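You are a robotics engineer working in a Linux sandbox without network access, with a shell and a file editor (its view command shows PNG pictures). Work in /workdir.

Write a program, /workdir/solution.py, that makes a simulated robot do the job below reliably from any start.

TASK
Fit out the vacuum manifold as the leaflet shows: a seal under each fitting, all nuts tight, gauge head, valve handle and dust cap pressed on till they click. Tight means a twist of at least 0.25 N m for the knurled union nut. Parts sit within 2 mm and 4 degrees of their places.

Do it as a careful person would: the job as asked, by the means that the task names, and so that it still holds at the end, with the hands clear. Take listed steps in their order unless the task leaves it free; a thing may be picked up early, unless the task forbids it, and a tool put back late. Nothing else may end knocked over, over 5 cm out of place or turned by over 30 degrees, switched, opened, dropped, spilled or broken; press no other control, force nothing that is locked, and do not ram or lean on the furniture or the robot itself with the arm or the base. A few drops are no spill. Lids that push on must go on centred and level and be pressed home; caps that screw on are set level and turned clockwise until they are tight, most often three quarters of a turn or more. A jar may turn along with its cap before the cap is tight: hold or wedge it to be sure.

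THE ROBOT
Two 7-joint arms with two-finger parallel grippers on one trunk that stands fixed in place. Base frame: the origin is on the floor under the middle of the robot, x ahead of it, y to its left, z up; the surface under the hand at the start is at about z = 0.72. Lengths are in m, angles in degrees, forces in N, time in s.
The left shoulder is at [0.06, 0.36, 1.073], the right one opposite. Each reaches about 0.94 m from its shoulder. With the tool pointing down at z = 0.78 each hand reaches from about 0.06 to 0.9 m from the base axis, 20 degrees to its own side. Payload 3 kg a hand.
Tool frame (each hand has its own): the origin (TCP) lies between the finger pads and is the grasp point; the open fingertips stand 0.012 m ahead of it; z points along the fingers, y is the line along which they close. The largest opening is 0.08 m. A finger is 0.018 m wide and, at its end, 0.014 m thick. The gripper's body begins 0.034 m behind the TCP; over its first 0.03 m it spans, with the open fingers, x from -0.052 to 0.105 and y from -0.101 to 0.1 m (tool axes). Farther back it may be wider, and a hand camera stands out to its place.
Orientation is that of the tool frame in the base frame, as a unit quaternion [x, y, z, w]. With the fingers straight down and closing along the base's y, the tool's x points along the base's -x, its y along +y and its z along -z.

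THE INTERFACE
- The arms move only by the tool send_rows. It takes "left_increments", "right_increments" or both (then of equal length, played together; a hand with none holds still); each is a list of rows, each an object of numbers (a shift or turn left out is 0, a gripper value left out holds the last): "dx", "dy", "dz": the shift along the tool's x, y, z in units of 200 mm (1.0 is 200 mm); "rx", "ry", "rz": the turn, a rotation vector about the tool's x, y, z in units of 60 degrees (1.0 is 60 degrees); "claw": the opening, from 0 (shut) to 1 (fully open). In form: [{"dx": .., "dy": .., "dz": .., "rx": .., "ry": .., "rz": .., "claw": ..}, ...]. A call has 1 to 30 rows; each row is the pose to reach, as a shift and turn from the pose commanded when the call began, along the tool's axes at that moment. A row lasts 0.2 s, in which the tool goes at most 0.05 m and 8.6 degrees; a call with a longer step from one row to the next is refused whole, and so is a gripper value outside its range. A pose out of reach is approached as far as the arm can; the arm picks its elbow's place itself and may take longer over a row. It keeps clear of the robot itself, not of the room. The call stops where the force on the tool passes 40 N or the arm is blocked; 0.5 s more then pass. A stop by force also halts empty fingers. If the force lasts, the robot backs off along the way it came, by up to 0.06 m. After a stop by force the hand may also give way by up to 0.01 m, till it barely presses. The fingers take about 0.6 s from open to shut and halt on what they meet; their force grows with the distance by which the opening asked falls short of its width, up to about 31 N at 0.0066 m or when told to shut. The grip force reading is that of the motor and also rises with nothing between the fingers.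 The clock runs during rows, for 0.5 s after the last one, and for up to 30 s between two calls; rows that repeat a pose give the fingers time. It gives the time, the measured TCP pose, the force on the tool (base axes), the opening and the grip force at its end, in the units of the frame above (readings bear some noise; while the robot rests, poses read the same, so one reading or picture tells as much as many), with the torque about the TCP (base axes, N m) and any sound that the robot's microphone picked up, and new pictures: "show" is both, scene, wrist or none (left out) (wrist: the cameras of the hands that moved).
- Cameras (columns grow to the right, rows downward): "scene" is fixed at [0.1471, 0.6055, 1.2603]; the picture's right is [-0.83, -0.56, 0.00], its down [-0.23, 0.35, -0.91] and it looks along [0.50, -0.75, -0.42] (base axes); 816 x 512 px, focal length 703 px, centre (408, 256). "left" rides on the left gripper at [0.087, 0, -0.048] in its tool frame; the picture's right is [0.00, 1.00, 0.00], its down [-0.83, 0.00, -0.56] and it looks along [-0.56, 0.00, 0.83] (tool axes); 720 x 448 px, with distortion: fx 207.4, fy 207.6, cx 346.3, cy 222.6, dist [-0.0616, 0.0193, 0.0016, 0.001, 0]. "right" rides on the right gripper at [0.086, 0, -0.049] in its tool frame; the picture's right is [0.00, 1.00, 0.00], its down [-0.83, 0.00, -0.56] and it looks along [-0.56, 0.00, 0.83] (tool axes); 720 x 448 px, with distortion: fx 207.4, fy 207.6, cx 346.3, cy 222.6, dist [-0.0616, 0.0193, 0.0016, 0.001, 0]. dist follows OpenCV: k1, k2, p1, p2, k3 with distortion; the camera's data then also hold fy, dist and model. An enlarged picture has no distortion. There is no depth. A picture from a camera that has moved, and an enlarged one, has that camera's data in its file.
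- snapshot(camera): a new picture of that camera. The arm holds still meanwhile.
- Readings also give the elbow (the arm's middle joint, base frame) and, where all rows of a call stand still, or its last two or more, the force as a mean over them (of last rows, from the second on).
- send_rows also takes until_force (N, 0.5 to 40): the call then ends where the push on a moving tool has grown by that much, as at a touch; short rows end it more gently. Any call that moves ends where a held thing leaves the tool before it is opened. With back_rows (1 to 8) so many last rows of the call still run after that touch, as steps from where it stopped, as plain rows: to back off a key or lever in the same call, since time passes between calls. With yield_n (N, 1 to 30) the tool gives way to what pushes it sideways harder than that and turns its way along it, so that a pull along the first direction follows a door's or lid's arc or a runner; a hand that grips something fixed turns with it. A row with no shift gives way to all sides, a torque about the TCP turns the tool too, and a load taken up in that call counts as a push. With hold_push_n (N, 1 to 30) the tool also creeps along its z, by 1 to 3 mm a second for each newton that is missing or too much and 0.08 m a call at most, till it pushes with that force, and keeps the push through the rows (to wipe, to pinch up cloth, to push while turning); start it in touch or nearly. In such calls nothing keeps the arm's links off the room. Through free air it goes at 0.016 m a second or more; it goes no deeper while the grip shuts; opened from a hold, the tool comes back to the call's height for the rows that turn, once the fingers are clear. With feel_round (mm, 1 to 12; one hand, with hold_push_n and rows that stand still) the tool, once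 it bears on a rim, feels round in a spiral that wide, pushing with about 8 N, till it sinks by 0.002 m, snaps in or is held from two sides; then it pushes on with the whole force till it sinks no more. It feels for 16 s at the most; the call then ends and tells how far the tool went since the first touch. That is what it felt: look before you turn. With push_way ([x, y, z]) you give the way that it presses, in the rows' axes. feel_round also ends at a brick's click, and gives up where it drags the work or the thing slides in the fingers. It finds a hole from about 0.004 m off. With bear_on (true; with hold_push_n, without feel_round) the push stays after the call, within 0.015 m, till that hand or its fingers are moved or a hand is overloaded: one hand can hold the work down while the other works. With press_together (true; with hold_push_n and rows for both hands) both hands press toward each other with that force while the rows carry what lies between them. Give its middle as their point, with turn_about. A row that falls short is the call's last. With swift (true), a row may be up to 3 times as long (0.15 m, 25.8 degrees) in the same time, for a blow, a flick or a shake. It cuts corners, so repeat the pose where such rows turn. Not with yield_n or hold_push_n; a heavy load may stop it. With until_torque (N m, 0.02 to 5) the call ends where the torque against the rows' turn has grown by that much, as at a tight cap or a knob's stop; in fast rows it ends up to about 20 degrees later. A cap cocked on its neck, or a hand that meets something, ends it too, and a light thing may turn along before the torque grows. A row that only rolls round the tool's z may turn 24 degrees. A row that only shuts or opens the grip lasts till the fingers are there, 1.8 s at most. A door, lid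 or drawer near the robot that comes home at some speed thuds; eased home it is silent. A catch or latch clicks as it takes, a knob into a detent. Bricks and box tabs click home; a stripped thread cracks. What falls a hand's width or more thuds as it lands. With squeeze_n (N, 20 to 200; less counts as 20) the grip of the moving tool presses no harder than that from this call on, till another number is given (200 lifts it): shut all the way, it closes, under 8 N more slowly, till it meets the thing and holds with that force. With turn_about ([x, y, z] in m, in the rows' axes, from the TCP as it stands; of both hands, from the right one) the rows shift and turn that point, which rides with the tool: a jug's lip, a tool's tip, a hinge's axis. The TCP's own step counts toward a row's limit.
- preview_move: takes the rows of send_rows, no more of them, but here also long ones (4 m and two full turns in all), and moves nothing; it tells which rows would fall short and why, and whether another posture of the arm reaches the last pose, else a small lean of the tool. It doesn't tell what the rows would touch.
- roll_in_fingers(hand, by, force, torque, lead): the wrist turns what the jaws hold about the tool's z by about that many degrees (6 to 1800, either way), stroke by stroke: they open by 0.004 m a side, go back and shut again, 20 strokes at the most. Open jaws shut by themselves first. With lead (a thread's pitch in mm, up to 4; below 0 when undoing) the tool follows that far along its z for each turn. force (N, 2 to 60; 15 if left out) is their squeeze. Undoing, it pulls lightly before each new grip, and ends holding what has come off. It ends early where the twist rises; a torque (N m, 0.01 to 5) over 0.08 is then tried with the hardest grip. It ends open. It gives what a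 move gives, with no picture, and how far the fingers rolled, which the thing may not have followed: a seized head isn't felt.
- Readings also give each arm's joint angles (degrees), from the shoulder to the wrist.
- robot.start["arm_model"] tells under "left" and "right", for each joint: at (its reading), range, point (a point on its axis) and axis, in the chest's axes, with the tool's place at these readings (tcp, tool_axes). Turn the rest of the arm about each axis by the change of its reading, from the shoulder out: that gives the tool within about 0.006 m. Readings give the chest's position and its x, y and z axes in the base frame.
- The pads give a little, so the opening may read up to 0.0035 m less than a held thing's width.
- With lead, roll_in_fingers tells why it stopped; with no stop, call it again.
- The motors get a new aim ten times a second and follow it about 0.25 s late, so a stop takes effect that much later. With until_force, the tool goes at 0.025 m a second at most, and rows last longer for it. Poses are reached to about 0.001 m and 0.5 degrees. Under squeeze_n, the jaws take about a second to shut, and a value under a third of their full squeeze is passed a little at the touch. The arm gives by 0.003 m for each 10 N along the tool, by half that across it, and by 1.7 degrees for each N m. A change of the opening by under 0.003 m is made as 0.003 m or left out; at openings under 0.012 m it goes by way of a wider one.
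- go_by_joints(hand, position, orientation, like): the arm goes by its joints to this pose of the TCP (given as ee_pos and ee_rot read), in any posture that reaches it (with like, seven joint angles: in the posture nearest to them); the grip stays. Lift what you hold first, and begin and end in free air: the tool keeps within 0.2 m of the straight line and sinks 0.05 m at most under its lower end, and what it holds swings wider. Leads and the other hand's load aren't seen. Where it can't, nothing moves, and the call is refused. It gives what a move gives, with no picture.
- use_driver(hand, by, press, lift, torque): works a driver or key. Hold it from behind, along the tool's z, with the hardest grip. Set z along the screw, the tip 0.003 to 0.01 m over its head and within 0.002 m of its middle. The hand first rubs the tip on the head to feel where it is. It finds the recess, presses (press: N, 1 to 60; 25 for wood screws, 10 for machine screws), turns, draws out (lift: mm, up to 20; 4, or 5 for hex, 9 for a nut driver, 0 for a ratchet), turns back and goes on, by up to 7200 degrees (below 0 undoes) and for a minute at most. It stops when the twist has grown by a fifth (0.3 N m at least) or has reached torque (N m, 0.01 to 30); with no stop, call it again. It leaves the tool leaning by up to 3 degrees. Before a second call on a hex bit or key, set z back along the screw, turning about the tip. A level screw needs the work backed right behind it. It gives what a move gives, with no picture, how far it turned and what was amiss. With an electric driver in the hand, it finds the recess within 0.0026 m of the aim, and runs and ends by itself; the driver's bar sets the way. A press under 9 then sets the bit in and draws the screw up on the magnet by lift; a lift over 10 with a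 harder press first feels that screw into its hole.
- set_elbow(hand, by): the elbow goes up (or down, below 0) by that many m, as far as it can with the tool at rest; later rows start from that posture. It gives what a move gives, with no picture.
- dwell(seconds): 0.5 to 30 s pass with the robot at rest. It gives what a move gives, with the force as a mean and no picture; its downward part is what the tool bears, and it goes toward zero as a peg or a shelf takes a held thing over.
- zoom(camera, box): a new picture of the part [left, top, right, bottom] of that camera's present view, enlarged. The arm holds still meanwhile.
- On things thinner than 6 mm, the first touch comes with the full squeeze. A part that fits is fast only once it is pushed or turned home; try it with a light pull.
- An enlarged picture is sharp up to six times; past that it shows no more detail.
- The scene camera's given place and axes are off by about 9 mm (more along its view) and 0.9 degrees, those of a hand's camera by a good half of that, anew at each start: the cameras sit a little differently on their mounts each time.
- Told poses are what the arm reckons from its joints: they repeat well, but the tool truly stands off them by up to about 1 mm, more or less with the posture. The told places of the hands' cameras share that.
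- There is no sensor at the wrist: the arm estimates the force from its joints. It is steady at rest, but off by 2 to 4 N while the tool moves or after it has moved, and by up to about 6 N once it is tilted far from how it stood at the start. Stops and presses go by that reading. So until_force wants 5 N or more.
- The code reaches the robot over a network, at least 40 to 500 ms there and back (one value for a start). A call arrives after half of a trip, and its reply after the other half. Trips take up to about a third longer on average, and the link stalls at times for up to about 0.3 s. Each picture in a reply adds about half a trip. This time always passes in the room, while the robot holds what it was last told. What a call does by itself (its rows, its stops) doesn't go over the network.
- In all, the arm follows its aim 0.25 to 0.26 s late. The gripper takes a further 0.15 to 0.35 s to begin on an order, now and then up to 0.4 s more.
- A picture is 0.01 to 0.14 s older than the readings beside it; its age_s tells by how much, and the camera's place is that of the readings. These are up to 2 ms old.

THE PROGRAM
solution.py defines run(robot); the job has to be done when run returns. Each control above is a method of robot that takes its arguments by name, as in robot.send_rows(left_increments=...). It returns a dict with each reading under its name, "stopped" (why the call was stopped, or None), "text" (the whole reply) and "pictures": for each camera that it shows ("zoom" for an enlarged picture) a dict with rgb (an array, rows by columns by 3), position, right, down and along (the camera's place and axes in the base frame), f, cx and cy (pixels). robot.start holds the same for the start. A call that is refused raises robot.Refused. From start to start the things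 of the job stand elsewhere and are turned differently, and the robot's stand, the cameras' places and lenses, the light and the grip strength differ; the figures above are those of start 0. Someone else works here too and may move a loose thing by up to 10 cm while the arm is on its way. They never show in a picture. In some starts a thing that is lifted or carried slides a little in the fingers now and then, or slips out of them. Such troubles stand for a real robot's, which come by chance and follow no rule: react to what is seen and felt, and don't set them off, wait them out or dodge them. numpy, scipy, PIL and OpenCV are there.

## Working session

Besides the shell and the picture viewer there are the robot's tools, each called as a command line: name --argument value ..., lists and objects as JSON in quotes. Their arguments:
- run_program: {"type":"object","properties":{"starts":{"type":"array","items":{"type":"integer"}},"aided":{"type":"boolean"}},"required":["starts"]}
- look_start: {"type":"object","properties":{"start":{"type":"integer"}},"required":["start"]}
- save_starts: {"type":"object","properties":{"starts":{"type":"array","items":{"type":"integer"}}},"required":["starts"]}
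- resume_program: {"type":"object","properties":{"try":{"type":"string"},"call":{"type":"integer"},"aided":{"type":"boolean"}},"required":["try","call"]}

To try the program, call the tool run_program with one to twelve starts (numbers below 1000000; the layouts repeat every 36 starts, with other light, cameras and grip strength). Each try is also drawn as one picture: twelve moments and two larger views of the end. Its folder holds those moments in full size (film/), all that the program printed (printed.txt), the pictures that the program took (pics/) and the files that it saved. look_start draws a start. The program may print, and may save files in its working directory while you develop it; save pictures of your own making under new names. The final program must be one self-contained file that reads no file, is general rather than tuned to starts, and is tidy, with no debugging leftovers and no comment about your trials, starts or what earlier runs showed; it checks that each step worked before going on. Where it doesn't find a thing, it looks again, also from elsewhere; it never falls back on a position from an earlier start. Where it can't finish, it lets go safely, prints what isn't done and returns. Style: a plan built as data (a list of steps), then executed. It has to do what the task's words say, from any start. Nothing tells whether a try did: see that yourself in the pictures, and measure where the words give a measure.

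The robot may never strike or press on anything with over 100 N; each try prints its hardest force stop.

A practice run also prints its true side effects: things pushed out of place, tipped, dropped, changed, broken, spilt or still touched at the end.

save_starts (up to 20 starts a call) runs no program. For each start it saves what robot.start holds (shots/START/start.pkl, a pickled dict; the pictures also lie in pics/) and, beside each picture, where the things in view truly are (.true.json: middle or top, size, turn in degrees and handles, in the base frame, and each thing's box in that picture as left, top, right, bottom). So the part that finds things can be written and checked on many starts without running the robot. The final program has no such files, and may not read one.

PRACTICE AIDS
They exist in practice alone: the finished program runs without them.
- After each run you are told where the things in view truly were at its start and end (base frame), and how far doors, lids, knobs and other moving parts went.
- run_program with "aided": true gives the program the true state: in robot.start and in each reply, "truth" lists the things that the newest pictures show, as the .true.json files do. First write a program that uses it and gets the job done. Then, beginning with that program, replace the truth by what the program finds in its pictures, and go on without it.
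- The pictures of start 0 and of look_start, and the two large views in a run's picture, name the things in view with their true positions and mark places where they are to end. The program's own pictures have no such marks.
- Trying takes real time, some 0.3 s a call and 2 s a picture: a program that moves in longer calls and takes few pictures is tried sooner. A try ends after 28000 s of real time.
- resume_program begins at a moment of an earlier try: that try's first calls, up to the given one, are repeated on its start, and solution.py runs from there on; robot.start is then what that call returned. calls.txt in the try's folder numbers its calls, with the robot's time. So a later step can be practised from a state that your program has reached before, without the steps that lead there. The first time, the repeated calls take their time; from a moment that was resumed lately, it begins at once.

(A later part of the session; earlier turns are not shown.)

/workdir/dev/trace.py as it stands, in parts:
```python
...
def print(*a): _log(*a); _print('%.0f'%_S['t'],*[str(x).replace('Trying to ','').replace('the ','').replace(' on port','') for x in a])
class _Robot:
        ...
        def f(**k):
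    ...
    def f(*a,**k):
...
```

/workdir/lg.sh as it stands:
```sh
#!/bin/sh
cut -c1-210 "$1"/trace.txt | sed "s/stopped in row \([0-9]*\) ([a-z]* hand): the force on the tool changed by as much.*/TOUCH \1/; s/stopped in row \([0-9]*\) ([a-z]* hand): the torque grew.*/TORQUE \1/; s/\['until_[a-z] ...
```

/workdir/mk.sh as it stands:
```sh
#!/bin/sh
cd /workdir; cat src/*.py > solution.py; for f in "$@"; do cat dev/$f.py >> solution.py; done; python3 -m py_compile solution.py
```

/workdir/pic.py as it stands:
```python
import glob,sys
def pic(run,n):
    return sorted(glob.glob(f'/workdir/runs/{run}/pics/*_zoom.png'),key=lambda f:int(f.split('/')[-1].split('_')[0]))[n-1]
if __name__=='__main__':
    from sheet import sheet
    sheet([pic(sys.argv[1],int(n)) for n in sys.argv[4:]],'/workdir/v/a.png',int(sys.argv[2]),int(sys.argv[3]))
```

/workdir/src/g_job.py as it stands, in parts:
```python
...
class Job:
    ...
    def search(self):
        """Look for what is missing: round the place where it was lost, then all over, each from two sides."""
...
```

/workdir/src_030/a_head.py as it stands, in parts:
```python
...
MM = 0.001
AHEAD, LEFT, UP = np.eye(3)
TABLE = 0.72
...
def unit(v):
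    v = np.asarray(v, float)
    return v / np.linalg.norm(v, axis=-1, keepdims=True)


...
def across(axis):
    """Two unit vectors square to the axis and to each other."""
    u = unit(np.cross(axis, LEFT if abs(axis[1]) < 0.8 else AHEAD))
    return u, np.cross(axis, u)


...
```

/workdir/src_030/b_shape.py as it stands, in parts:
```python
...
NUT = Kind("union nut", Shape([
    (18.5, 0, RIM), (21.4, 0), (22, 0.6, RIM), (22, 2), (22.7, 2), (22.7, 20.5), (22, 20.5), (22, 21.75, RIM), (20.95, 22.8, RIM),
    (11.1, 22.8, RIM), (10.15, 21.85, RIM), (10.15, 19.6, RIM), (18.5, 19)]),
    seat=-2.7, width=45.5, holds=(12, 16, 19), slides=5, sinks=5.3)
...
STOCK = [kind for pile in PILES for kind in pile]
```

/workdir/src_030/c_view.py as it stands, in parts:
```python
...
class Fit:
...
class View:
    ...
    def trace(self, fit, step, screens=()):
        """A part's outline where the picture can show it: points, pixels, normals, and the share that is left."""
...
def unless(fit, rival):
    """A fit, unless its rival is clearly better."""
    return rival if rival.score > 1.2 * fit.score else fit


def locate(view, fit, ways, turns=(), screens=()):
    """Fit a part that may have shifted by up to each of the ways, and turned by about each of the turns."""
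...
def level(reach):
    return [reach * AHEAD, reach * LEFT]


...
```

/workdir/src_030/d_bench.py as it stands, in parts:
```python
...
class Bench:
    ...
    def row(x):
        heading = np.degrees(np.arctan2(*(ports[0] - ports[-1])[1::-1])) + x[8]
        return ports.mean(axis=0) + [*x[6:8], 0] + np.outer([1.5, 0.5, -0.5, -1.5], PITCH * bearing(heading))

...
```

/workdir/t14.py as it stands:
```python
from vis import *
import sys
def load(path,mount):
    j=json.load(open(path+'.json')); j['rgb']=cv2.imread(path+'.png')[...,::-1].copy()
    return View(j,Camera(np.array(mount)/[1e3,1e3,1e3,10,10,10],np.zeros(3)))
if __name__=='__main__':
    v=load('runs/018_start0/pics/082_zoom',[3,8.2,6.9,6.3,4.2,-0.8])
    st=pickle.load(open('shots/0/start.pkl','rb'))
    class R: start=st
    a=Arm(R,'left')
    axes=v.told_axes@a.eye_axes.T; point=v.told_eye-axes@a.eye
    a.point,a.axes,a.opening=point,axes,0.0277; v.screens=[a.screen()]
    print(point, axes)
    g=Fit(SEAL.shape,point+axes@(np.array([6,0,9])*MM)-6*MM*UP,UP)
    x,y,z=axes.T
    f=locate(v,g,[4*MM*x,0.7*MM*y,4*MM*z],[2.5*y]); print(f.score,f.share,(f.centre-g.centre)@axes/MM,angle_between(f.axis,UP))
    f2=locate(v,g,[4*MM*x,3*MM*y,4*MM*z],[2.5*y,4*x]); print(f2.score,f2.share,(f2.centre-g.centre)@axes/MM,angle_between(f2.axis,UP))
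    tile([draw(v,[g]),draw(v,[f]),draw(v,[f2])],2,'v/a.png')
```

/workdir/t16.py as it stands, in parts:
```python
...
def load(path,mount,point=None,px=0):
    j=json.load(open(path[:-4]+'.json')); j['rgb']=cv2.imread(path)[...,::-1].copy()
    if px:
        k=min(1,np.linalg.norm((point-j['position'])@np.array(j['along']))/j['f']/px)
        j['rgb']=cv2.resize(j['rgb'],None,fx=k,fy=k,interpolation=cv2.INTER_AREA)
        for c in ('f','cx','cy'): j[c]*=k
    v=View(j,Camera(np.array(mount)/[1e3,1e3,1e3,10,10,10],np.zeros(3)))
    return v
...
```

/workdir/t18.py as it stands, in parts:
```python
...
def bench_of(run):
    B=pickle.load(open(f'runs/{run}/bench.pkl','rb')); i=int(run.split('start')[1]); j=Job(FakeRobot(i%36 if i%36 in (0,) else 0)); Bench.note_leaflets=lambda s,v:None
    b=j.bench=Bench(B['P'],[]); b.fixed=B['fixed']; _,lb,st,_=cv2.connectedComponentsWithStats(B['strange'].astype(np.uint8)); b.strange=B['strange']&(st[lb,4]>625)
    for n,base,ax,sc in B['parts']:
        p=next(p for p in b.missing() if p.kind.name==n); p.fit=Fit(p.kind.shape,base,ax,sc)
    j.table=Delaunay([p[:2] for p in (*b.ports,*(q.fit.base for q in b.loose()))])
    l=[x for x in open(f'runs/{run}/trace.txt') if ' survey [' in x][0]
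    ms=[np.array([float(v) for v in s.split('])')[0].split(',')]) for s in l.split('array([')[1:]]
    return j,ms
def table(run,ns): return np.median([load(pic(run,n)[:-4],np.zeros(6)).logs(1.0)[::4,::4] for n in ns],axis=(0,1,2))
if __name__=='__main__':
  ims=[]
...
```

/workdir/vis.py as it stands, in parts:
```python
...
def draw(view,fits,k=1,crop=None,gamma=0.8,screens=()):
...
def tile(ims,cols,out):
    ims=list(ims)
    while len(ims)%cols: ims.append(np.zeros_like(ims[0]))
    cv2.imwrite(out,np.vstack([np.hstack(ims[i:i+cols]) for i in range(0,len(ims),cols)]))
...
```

```bash
cd /workdir && F='set_elbow\|joints\|wound'; ./lg.sh runs/032_start77 | grep -v "$F" | awk '$1>215 && $1<300' | cut -c1-190; echo; ./lg.sh runs/032_start89 | grep -v "$F" | awk '$1>360 && $1<650' | cut -c1-190
```

```text
 220.1 carry seal [578.5 64.6 720. ] ax [0. 0. 1.] r y0 l0 c0.0 > r y0 l-0 c0.0 held [0. 0. 9.] call 117
 226.1 inspect #34 ['0.71', '0.71'] (([579.1, 63.8, 720. ]), 0) err [1.1 -0.2 0. ] tilt 0
 229.6 send r n1 z 734.9 yaw 0 e [-0.2 -0.5 -0.1] f [-1.1 3. 0.5] tz 0.05 w 28.2 
 239.6 load #35 0.59 sh 0.89 moved [0.9 0.4 0. ] turn 1.0 err [0.5 0.6 0.5] tilt 0
 239.6 pile #36 0.53 sh 0.72 [1.1 0.4 0. ] seat z 806.9
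 244.8 send r n5 z 808.4 yaw -0 e [0.3 0.1 5.5] f [-0.2 2.6 1.2] tz 0.09 w 28.2 TOUCH 5
 246.2 send r n1 z 808.4 yaw -0 e [0. 0.1 0. ] f [0. 2.6 0.9] tz 0.09 w 40.0 
 247.1 confirm #37 0.74 sh 1.00 [2. 0.7 1.5] tilt 7.0 err [1.2 0.8 -0.5] tilt 7
 247.1 Trying to set the seal on port SPARE: the seal sits askew on port SPARE.
 247.1 STEP set the seal on port SPARE call 136
 250.9 recheck #38 []
 250.9 carry seal [677.9 -266. 793.5] ax [-0.1 -0. 1. ] r y20 l-10 c0.4 > r y0 l-10 c0.4 held [0. 0. 9.] call 140
 254.9 inspect #39 ['0.60', '0.67'] (([677.4, -266.4, 793.5]), 7) err [0.7 0.4 -0.5] tilt 7
 259.3 send r n1 z 808.1 yaw 20 e [0.3 0. -0.2] f [-0.4 0. 0.8] tz 0.01 w 31.0 
 260.2 send r n1 z 808.2 yaw 20 e [0.3 0. -8.1] f [8. 1.6 -16.3] tz 0.03 w 31.0 
 261.5 send r n1 z 811.6 yaw 20 e [-0.6 0.7 -15.1] f [-1.7 3.6 0.9] tz 0.04 w 28.8 stopped in row 1 (right hand): the force on the tool passed its limit at 43 N (the readings are from afte 
 261.5 Trying to set the seal on port SPARE: the right arm was stopped on its way.
 270.0 send r n16 z 735.0 yaw 10 e [-0.1 -0.6 6.6] f [-1.6 0.4 0.5] tz 0.00 w 28.8 TOUCH 14
 271.4 send r n1 z 735.1 yaw 10 e [-0.1 0.1 0.1] f [-0.6 1. 0.8] tz 0.00 w 39.7 
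 272.4 STEP set the seal on port SPARE call 153
 276.1 recheck #40 []
 276.1 carry seal [460. -60. 720.] ax [0. 0. 1.] r y0 l0 c0.0 > r y-10 l-0 c0.0 held [0. 0. 9.] call 157
 280.2 inspect #41 ['0.66', '0.70'] (([459.9, -60.4, 720. ]), 0) err [0.9 0.6 0. ] tilt 0
 286.3 send r n1 z 735.0 yaw 0 e [0.5 0.1 -0. ] f [-1.2 -0.5 -0.4] tz 0.06 w 28.8 
 294.4 load #42 0.58 sh 0.90 moved [0.8 0.2 -0.2] turn 0.8 err [0.4 0.4 -0.1] tilt 0
 294.4 pile #43 0.55 sh 0.71 [0.9 0.2 0. ] seat z 806.8

 366.1 send r n5 z 894.4 yaw 0 e [-0.9 1.4 0.4] f [-1. 1.2 0.4] tz 0.01 w 0.0 stopped in row 5 (right hand): the held thing left the tool; the commanded pose is now the measured one 
 366.1 Trying to set the union nut on port GAUGE: the union nut slipped out of the right hand.
 367.4 send r n1 z 894.4 yaw 0 e [0.1 0. 0. ] f [-0.8 1.1 0.3] tz 0.00 w 10.0 
 367.4 STEP set the union nut on port GAUGE call 251
 369.7 confirm #60 0.14 sh 0.56 [6.7 2.8 -3.7] tilt 16.6 err [9.1 2.4 -28. ] tilt 26
 372.2 confirm #61 0.37 sh 0.87 [-0.4 -0.5 -1.8] tilt 0.6 err [0.9 -1. -1.8] tilt 0
 374.8 recheck #62 []
 374.8 recognised ['plainly'] 
 384.1 recheck #63 ['0.39/1.0'] 
 384.1 recognised ['plainly'] 
 422.0 recheck #72 ['0.38/1.0', '0.35/1.0', '0.39/1.0'] 
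 422.0 recognised ['plainly'] 
 479.7 recheck #81 ['0.37/1.0', '0.38/1.0'] 
 479.7 recognised ['plainly'] 
 479.7 recognised ['upright', 'plainly', 'among_strangers'] 
 479.7 recognised []
 479.7 searched; missing ['union nut'] pic 81
 518.7 recheck #82 ['0.40/1.0'] 
 518.7 carry union nut [656.1 -253.4 720. ] ax [0. 0. 1.] r y40 l0 c0.1 > r y0 l-0 c0.0 held [0. 0. 16.6] call 309
 523.0 inspect #83 ['0.59', '0.25', '0.60'] (([654.8, -252.6, 720. ]), 0) err [-1.2 -0.6 0.4] tilt 0
 527.4 send r n1 z 748.4 yaw 40 e [0.3 -0.6 0.4] f [0.5 2.7 0.8] tz -0.04 w 44.1 
 535.0 load #84 0.71 sh 0.88 moved [-0. -0.4 0.3] turn 0.1 err [-1.2 -0.3 -0.1] tilt 0
 535.0 pile #85 0.22 sh 0.89 [-1. -0.1 0. ] seat z 822.0
 540.3 send r n14 z 844.4 yaw 0 e [-0.4 0.3 26.4] f [-0.2 -0.4 1.7] tz -0.02 w 44.0 TOUCH 6
 541.3 load #86 0.70 sh 0.87 moved [0.3 -0.1 0.3] turn 0.5 err [-0.7 -1.1 -0.2] tilt 1
 541.3 pile #87 0.21 sh 0.88 [-1.1 0.2 0. ] seat z 822.3
 548.3 send r n14 z 844.3 yaw 0 e [0.8 0.4 26. ] f [0.8 1.7 1. ] tz 0.01 w 44.0 TOUCH 7
 549.2 load #88 0.72 sh 0.87 moved [-0.4 0.4 -0.5] turn 0.1 err [-0.8 -0.5 0.2] tilt 0
 549.2 pile #89 0.22 sh 0.87 [-0.5 0.5 0. ] seat z 821.8
 556.6 send r n14 z 844.4 yaw 0 e [0.5 -0.5 26.6] f [1.7 2.3 0.9] tz 0.02 w 44.0 TOUCH 5
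 557.6 load #90 0.71 sh 0.89 moved [0.6 -0.4 0.2] turn -0.0 err [-1.3 -0.9 -0.7] tilt 0
 557.6 pile #91 0.20 sh 0.88 [-0.6 0.5 0. ] seat z 822.0
 565.4 send r n14 z 844.2 yaw 0 e [0.1 0.3 26.2] f [0.4 3.2 0.5] tz -0.01 w 44.0 TOUCH 6
 566.4 load #92 0.70 sh 0.87 moved [-0.4 0.2 -0.6] turn 0.3 err [-0.6 -0.5 -0.5] tilt 0
 566.4 pile #93 0.21 sh 0.88 [-0.4 0. 0. ] seat z 821.4
 574.0 send r n14 z 844.2 yaw 0 e [-0.3 0.1 26.8] f [-0.2 2.1 0.3] tz 0.05 w 44.0 TOUCH 6
 575.0 load #94 0.71 sh 0.90 moved [0. -0.1 0.5] turn 0.2 err [-1.3 -0.2 -0.1] tilt 0
 575.0 pile #95 0.19 sh 0.88 [-0. -0. 0.] seat z 821.8
 582.0 send r n14 z 844.1 yaw 0 e [0.6 0.4 26.3] f [1.5 2. -0.3] tz -0.01 w 44.0 TOUCH 7
 583.1 Trying to set the union nut on port GAUGE: the union nut does not go on.
 591.3 send r n16 z 748.5 yaw 10 e [-0.2 1.5 6. ] f [1.1 1.5 0.8] tz -0.03 w 44.0 TOUCH 15
 592.6 send r n1 z 748.5 yaw 10 e [0.1 0. 0. ] f [1.3 1.4 0.7] tz -0.05 w 56.0 
 593.4 STEP set the union nut on port GAUGE call 374
 596.9 confirm #96 0.65 sh 0.77 [-1. -0.2 -0.6] tilt 0.1 err [-0.7 -0.6 0.1] tilt 0
 596.9 searched; missing pic 96
 596.9 STEP tighten the union nut on port GAUGE call 377
 608.7 send r n1 z 819.6 yaw 204 e [-0.2 0.5 -0.4] f [1.7 1. 0. ] tz -0.07 w 44.5 
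 612.7 send r n15 z 819.5 yaw -48 e [-0.4 0.6 -0.5] f [-3.7 1.7 0. ] tz 0.13 w 44.0 
 613.9 send r n1 z 819.6 yaw -48 e [0.4 -0.2 -0.4] f [-1.1 0.9 0.1] tz 0.01 w 56.0 
 620.5 send r n1 z 820.0 yaw 204 e [-0. 0.6 0. ] f [-0.6 2.8 -0.7] tz -0.15 w 45.1 
 624.5 send r n15 z 819.6 yaw -48 e [-0.2 0.5 -0.4] f [-2.5 2.1 -0.2] tz -0.18 w 44.9 
 625.7 send r n1 z 819.8 yaw -48 e [0.2 0.3 -0.2] f [-0.7 1.6 -0.5] tz -0.13 w 55.9 
 632.3 send r n1 z 819.9 yaw 204 e [0.1 0.8 -0.1] f [0.4 1.7 -0.1] tz -0.13 w 44.7 
 635.9 send r n15 z 819.9 yaw -48 e [-0.5 1. -0.1] f [-2. 1.6 -0.3] tz -0.02 w 44.3 
 637.1 send r n1 z 819.7 yaw -48 e [0.4 -0.1 -0.3] f [-0.1 2.4 -0.6] tz 0.10 w 55.3 
 643.9 send r n1 z 819.9 yaw 204 e [-0. 0.7 -0.1] f [1.2 1.8 -0.3] tz -0.09 w 44.0 
 647.2 send r n15 z 819.5 yaw 2 e [-0.2 0.3 -0.5] f [1.2 0.8 -0.9] tz -0.23 w 43.5 TORQUE 13
 648.5 send r n1 z 819.5 yaw 2 e [0. 0. 0.] f [1.4 0.7 -1.2] tz -0.03 w 55.5 
```

```bash
cd /workdir && python3 pic.py 032_start85 3 500 70 71 73 75 76 98
```

```text
(no output)
```

View /workdir/v/a.png

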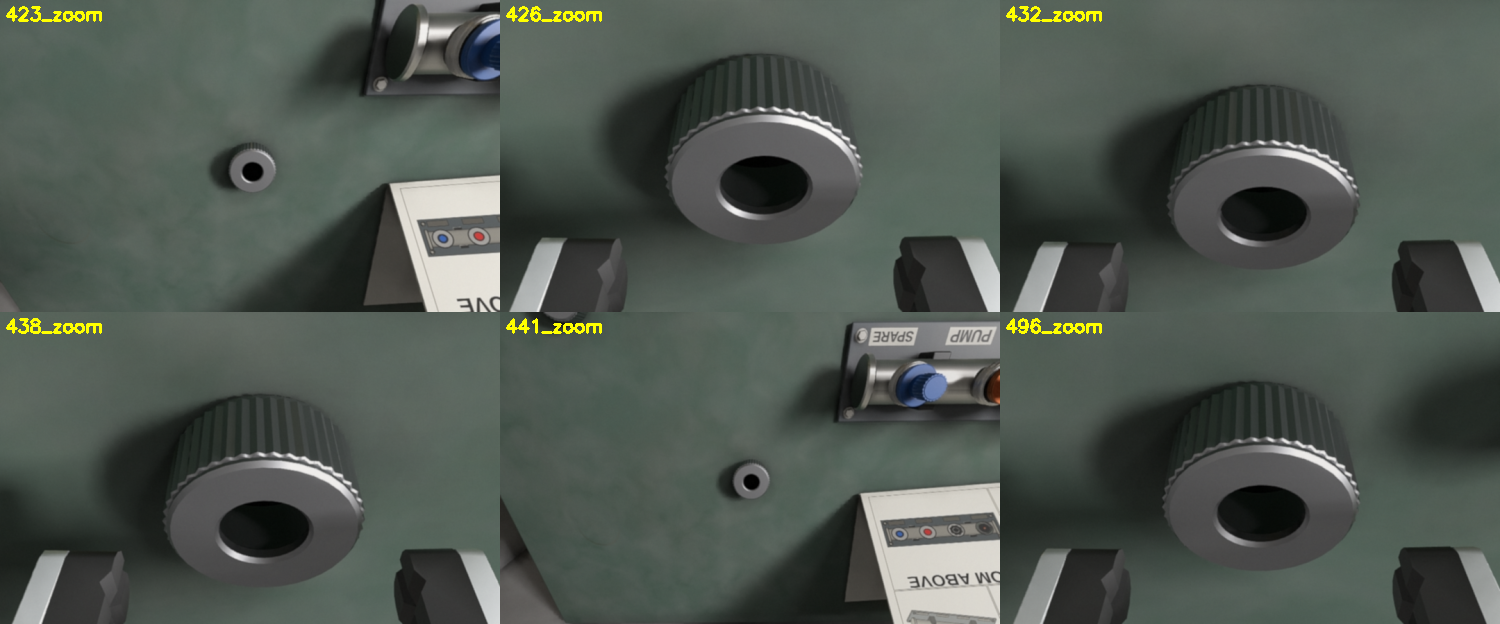

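```bash
cd /workdir && ./mk.sh && cat > t28.py <<'E'
from t18 import *
import re,glob,sys
K={k.name:k for k in STOCK}
def cases(run):
    old=None
    for l in open(f'runs/{run}/trace.txt'):
        m=re.search(r' carry (\D+) \[([^\]]*)\] ax \[([^\]]*)\] ([rl]) ',l)
        if m: old=(K[m[1]],np.array(m[2].split(),float)*MM,unit(np.array(m[3].split(),float)),'rl'.index(m[4]))
        m=re.search(r'inspect #(\d+) (\[.*?\])',l)
        if m and old: yield int(m[1]),old,m[2],l
if __name__=='__main__':
  for run in sys.argv[1:]:
    j,ms=bench_of(run)
    for n,(kind,base,ax,side),sc,l in cases(run):
        if abs(ax[2])<0.985: continue
        v=load(pic(run,n)[:-4],ms[side]); old=Fit(kind.shape,base,UP*np.sign(ax[2])); out=[]
        for ways in (level(10*MM),[*level(10*MM),2.5*MM*UP]):
            t=time.time(); f=locate(v,old,ways); g=unless(f,locate(v,f,[*level(2*MM),3*MM*UP],5*np.array(across(f.axis))))
            out.append((f.score,g.score,(g.centre-old.centre)/MM,time.time()-t))
        if abs(out[0][1]-out[1][1])>0.08 or np.linalg.norm(out[0][2]-out[1][2])>1.5: print(run,n,kind.name,*['%.2f %.2f %s %.1fs |'%(a,b,c.round(1),d) for a,b,c,d in out])
E
python3 t28.py 032_start85 031_start46 031_start43 032_start87 031_start42 032_start76 032_start89
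```

```text
032_start85 71 union nut 0.18 0.33 [-6.7  0.2 -1.3] 0.1s | 0.54 0.54 [-2.9  0.3 -3.6] 0.1s |
032_start85 75 union nut 0.18 0.18 [7.4 0.4 0. ] 0.1s | 0.57 0.57 [1.4 0.3 3.8] 0.1s |
031_start43 111 dust cap 0.59 0.59 [-0.3 -0.3  0. ] 0.1s | 0.67 0.67 [ 0.1 -0.3 -0.4] 0.1s |
032_start87 19 seal 0.04 0.05 [-9.8  4.8 -1.4] 0.1s | 0.04 0.04 [-7.   5.4 -2. ] 0.1s |
032_start87 110 gauge head 0.29 0.74 [ 4.3  0.5 -1.3] 0.1s | 0.62 0.62 [ 4.3  0.6 -1.3] 0.2s |
032_start87 112 gauge head 0.60 0.72 [-1.5 -0.3  0.1] 0.1s | 0.61 0.61 [-1.5 -0.2  0.1] 0.1s |
031_start42 49 hose barb 0.48 0.48 [ 0.3 -0.   0. ] 0.1s | 0.57 0.57 [ 0.7 -0.  -0.5] 0.2s |
032_start89 34 seal 0.19 0.19 [-3.2 -0.1  0. ] 0.1s | 0.21 0.21 [-1.4 -0.  -1.1] 0.1s |
```

```bash
cd /workdir && cat > t29.py <<'E'
from t28 import *
ims=[]
for run,ns in (('032_start85',(71,73,75,98)),('031_start46',(85,89)),('032_start76',None),('032_start89',None)):
    j,ms=bench_of(run)
    for n,(kind,base,ax,side),sc,l in cases(run):
        if kind is not NUT or (ns and n not in ns): continue
        v=load(pic(run,n)[:-4],ms[side]); old=Fit(kind.shape,np.array([*base[:2],TABLE]),UP)
        f=locate(v,old,[*level(10*MM),2.5*MM*UP]); s=unit(f.centre-v.eye); row=[]
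        for dz in np.arange(-5,5.1,1):
            g=locate(v,replace(f,base=f.base+s*(TABLE+dz*MM-f.base[2])/s[2]),level(2*MM)); row.append(g.score)
            if run=='032_start85' and n==71 and dz in(-4,0,2): ims.append(draw(v,[g],2,(560,520)))
        print(run,n,'z %.1f'%(f.base[2]*1e3-720),' '.join('%.2f'%x for x in row))
tile(ims,3,'v/a.png')
E
python3 t29.py
```

```text
032_start85 71 z -3.6 0.29 0.46 0.39 0.23 0.29 0.19 0.21 0.16 0.17 0.16 0.12
032_start85 73 z -2.7 0.23 0.32 0.49 0.39 0.25 0.27 0.17 0.20 0.15 0.20 0.16
032_start85 75 z 1.3 0.11 0.15 0.16 0.19 0.20 0.27 0.49 0.36 0.24 0.22 0.15
032_start85 98 z 0.0 0.16 0.17 0.19 0.17 0.30 0.53 0.31 0.24 0.24 0.16 0.19
031_start46 85 z 1.4 0.16 0.13 0.16 0.18 0.17 0.20 0.40 0.31 0.24 0.17 0.16
031_start46 89 z 1.4 0.15 0.15 0.15 0.18 0.24 0.21 0.40 0.33 0.23 0.19 0.16
032_start76 61 z -0.1 0.18 0.19 0.19 0.21 0.25 0.60 0.34 0.25 0.18 0.17 0.16
032_start76 67 z -0.3 0.18 0.17 0.21 0.22 0.30 0.52 0.32 0.18 0.22 0.18 0.16
032_start76 73 z -0.3 0.17 0.17 0.18 0.24 0.31 0.54 0.30 0.24 0.19 0.17 0.16
032_start76 79 z -0.3 0.14 0.19 0.21 0.21 0.34 0.53 0.30 0.19 0.19 0.20 0.19
032_start89 59 z -0.1 0.14 0.17 0.20 0.19 0.17 0.56 0.30 0.22 0.17 0.17 0.15
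032_start89 83 z 0.0 0.15 0.16 0.20 0.17 0.19 0.56 0.30 0.21 0.19 0.14 0.12
032_start89 99 z -0.5 0.16 0.16 0.14 0.21 0.31 0.39 0.24 0.20 0.21 0.18 0.14
032_start89 105 z 0.4 0.12 0.15 0.15 0.19 0.24 0.44 0.29 0.20 0.16 0.15 0.12
032_start89 111 z -0.2 0.13 0.17 0.21 0.18 0.18 0.53 0.25 0.21 0.16 0.15 0.14
```

View /workdir/v/a.png

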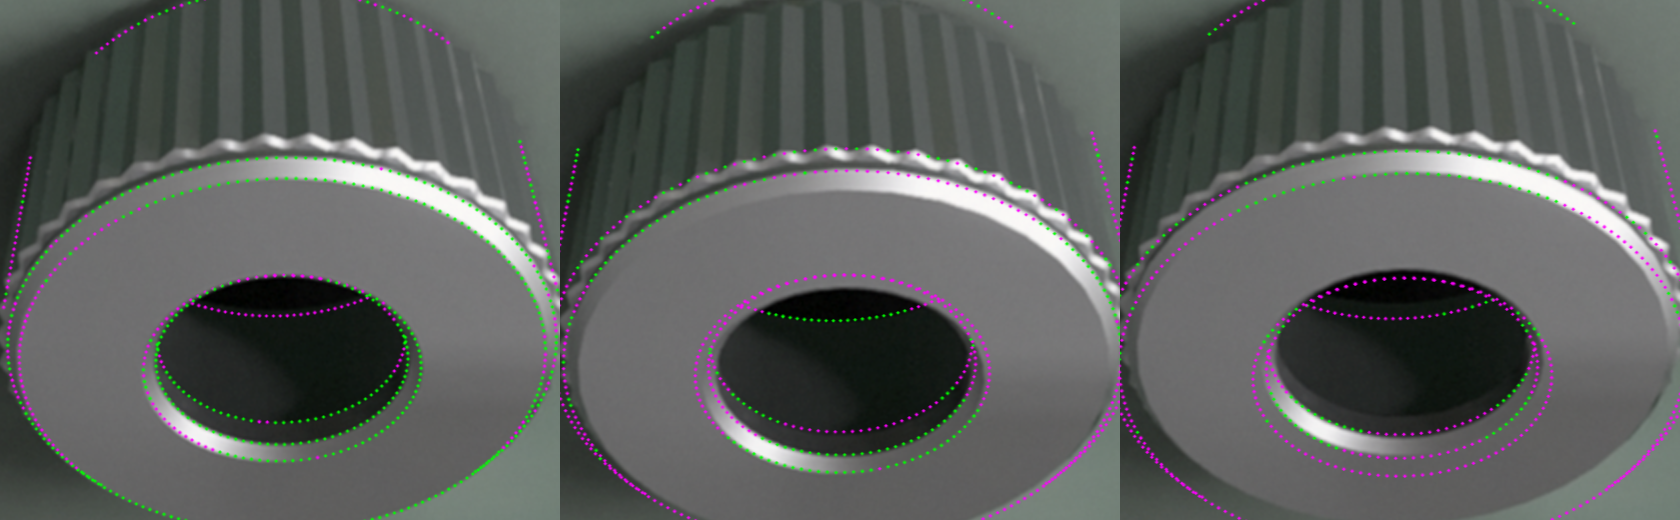

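```bash
cd /workdir && python3 - <<'E'
from pic import pic
import json
for n in (71,73,75,98):
    p=pic('032_start85',n); print(n,p,{k:v for k,v in json.load(open(p[:-4]+'.json')).items() if k in('position','along','age_s','time')})
E
sed -n 382,398p runs/032_start85/calls.txt; grep ' survey' runs/032_start85/trace.txt | cut -c1-260; awk '$1>556 && $1<585' runs/032_start85/trace.txt | grep 'elbow\|joints\|wound\|send' | cut -c1-200; ls runs/032_start85; grep -h 'inspect' runs/03[12]*/trace.txt | python3 -c "
import sys,re,numpy as np
z=[]
for l in sys.stdin:
    m=re.search(r'err \[([^\]]*)\] tilt 0',l)
    if m and 'None' not in l: z.append([float(x) for x in m[1].split()])
z=np.array(z); print(len(z),z.mean(0),z.std(0),np.sort(z[:,2])[:8],np.sort(z[:,2])[-8:])"
```

```text
71 /workdir/runs/032_start85/pics/426_zoom.png {'position': [0.7409, -0.4123, 0.8149], 'along': [0.5649, -0.0004, -0.8251], 'age_s': 0.138}
73 /workdir/runs/032_start85/pics/432_zoom.png {'position': [0.7362, -0.412, 0.8142], 'along': [0.5613, -0.0033, -0.8276], 'age_s': 0.114}
75 /workdir/runs/032_start85/pics/438_zoom.png {'position': [0.74, -0.4119, 0.8143], 'along': [0.5602, 0.0036, -0.8283], 'age_s': 0.121}
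98 /workdir/runs/032_start85/pics/496_zoom.png {'position': [0.5632, -0.5872, 0.8153], 'along': [0.5654, 0.0003, -0.8249], 'age_s': 0.114}
382 563.5 s preview_move
383 566.1 s send_rows
384 566.2 s zoom
385 568.1 s send_rows
386 570.5 s send_rows
387 570.6 s zoom
388 571.6 s preview_move
389 574.2 s send_rows
390 574.3 s zoom
391 576.4 s send_rows
392 578.7 s send_rows
393 578.8 s zoom
394 580.4 s preview_move
395 583.1 s send_rows
396 583.1 s zoom
397 584.6 s send_rows
398 587.5 s send_rows
  73.7  survey [ 723.6  -34.6  796.   725.  -268.6  796. ] [array([-3.1, -3.9, -1.9, -0.5,  3. ,  2.6]), array([-1.5, -0.6,  9.3,  1.3, -1. , -0.4])] missing [] cpu 25
bench.pkl
calls.txt
film
film.png
pics
printed.txt
solution.py
trace.txt
385 [-0.09584416 -0.14545455  0.15480519] [1.00999338 0.92578439 0.50187599] [-2.1 -1.7 -1.5 -1.4 -1.3 -1.2 -1.1 -1.1] [1.5 1.5 1.7 1.7 1.8 1.9 2.  2.1]
```

```bash
cd /workdir && cat dev/topple.py; ls dev; sed -n 1,30p t12.py
```

```text
# ======== DEV: drop parts on purpose and stand them up again
def _topple(job,kind,port):
    b=job.bench; part=next((p for p in b.loose() if p.kind is kind),None)
    rng=np.random.default_rng(int(1e4*b.ports[0][0])+port)
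    if not part or not job.glance(part): return
    w=job.plan_carry(part,[lambda a,h:Choice(0,a,Pose(np.array([0.55,-0.1,0.9])),0)])
    if not w: return
    take=w[0]; arm=take.arm; p0=part.fit.base; job.pick(part,take)
    goal=b.ports[port%4]+0.14*b.front; spot=p0+(goal-p0)*rng.uniform(0,1); spot[2]=TABLE
    if b.relief().widened(0.03).at(spot)>TABLE+MM: spot=job.free_spot(spot)
    lean=rng.choice([-35,-25,20,30]) if kind not in (NUT,SEAL,HANDLE) else 0
    job.approach(arm,Pose(spot+0.1*UP,rng.uniform(-60,60),lean)); spot[:2]=arm.point[:2]
    arm.release(0.07); job.suspect=spot; arm.robot.dwell(seconds=1)
def _stand(job,kind,port):
    b=job.bench; _S['n',port]=_S.get(('n',port),0)+1
    if _S['n',port]>7 or _S.get(('nf',port),0)>1: print('GIVE UP',kind.name); _S['ok',port]=True; return
    if job.suspect is not None or any(p.kind is kind for p in b.missing()): job.search()
    if any(p.kind is kind for p in b.missing()): _S['nf',port]=_S.get(('nf',port),0)+1; raise Trouble('not found '+kind.name)
    for part in b.loose():
        if part.kind is kind:
            if not job.glance(part): raise Trouble('gone')
            if part.fit.axis[2]<0.9:
                if not job.move(part): job.make_room(part)
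                return
    print('stands',kind.name,[(round(o['tilt'])) for o in _S['truth'] if _SHORT.get(o['name']) is kind])
    _S['ok',port]=True
class _T(Step):
    def done(s,job): return s.tried if s.action is _topple else _S.get(('ok',s.port),False)
def plan():
    steps=[Step('survey',Job.survey)]
    for k,kind in enumerate((SENSOR,VALVE,BARB,STUB,HEAD,CAP,HANDLE)):
        steps+=[_T('drop '+kind.name,_topple,kind,k),_T('stand '+kind.name,_stand,kind,k)]
    return steps
base0.py
base1.py
e1.py
e10.py
e11.py
e2.py
e3.py
e4.py
e5.py
e6.py
e7.py
e8.py
e9.py
mishap.py
posture.py
posture2.py
topple.py
trace.py
# offline planner test from truth
from vis import *
from truth import truth
import sys
class FakeRobot:
    def __init__(s,i): s.start=pickle.load(open(f'shots/{i}/start.pkl','rb'))
Arm.reaches=lambda s,*p: True
Job.park=Job.glance=Job.ready=lambda s,a: True
def make(i):
    B=pickle.load(open(f'v/bench{i}.pkl','rb')); j=Job(FakeRobot(i)); Bench.note_leaflets=lambda s,v:None
    b=j.bench=Bench(B['P'],[]); f=B['fixed'].copy()
    m=Relief(fits=[s[0].fit for s in b.stacks]).widened(2*MM).heights>TABLE+MM
    b.fixed=np.where(m,b.fixed,f)
    for n,c,t in truth(i):
        p=next(p for p in b.missing() if p.kind is K[n]); p.fit=Fit(p.kind.shape,np.r_[c[:2],TABLE],UP)
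    j.table=Delaunay([p[:2] for p in (*b.ports,*(q.fit.base for q in b.loose()))])
    return j
def desc(c): return '%s y%.0f l%.0f c%.1f'%(c.arm.side[0],c.pose.yaw,c.pose.lean,c.cost)
if __name__=='__main__':
  for i in [int(a) for a in sys.argv[1:]] or surveys():
    j=make(i); b=j.bench; out=[]; t0=time.time(); S={}
    def pick(part,take): take.arm.load=part; take.arm.held=take.held; part.fit=None; S['take']=take; take.arm.point=take.pose.point
    def note(give,tag):
        take=S['take']; part=give.arm.load
        if take.cost+give.cost>0.9: out.append(f'{part.kind.name.split()[-1]}: {desc(take)} > {tag} {desc(give)}')
    def set_down(give): note(give,'ASIDE'); give.arm.load.fit=give.rest; give.arm.load.detours+=1; give.arm.load=None
    def mount(give,port): note(give,port); p=give.arm.load; p.fit=b.seat(p.kind,port); b.stacks[port].append(p); give.arm.load=None
    def lower(arm,give,*a): note(give,'ON SEAL'); arm.pose=give.pose; arm.point=give.pose.point
    def feel(s,pose,*a): out.append('drag %s'%((pose.point-s.point)*1000).round()); s.pose=pose; s.point=pose.point
    j.measure_load=lambda a:None
```

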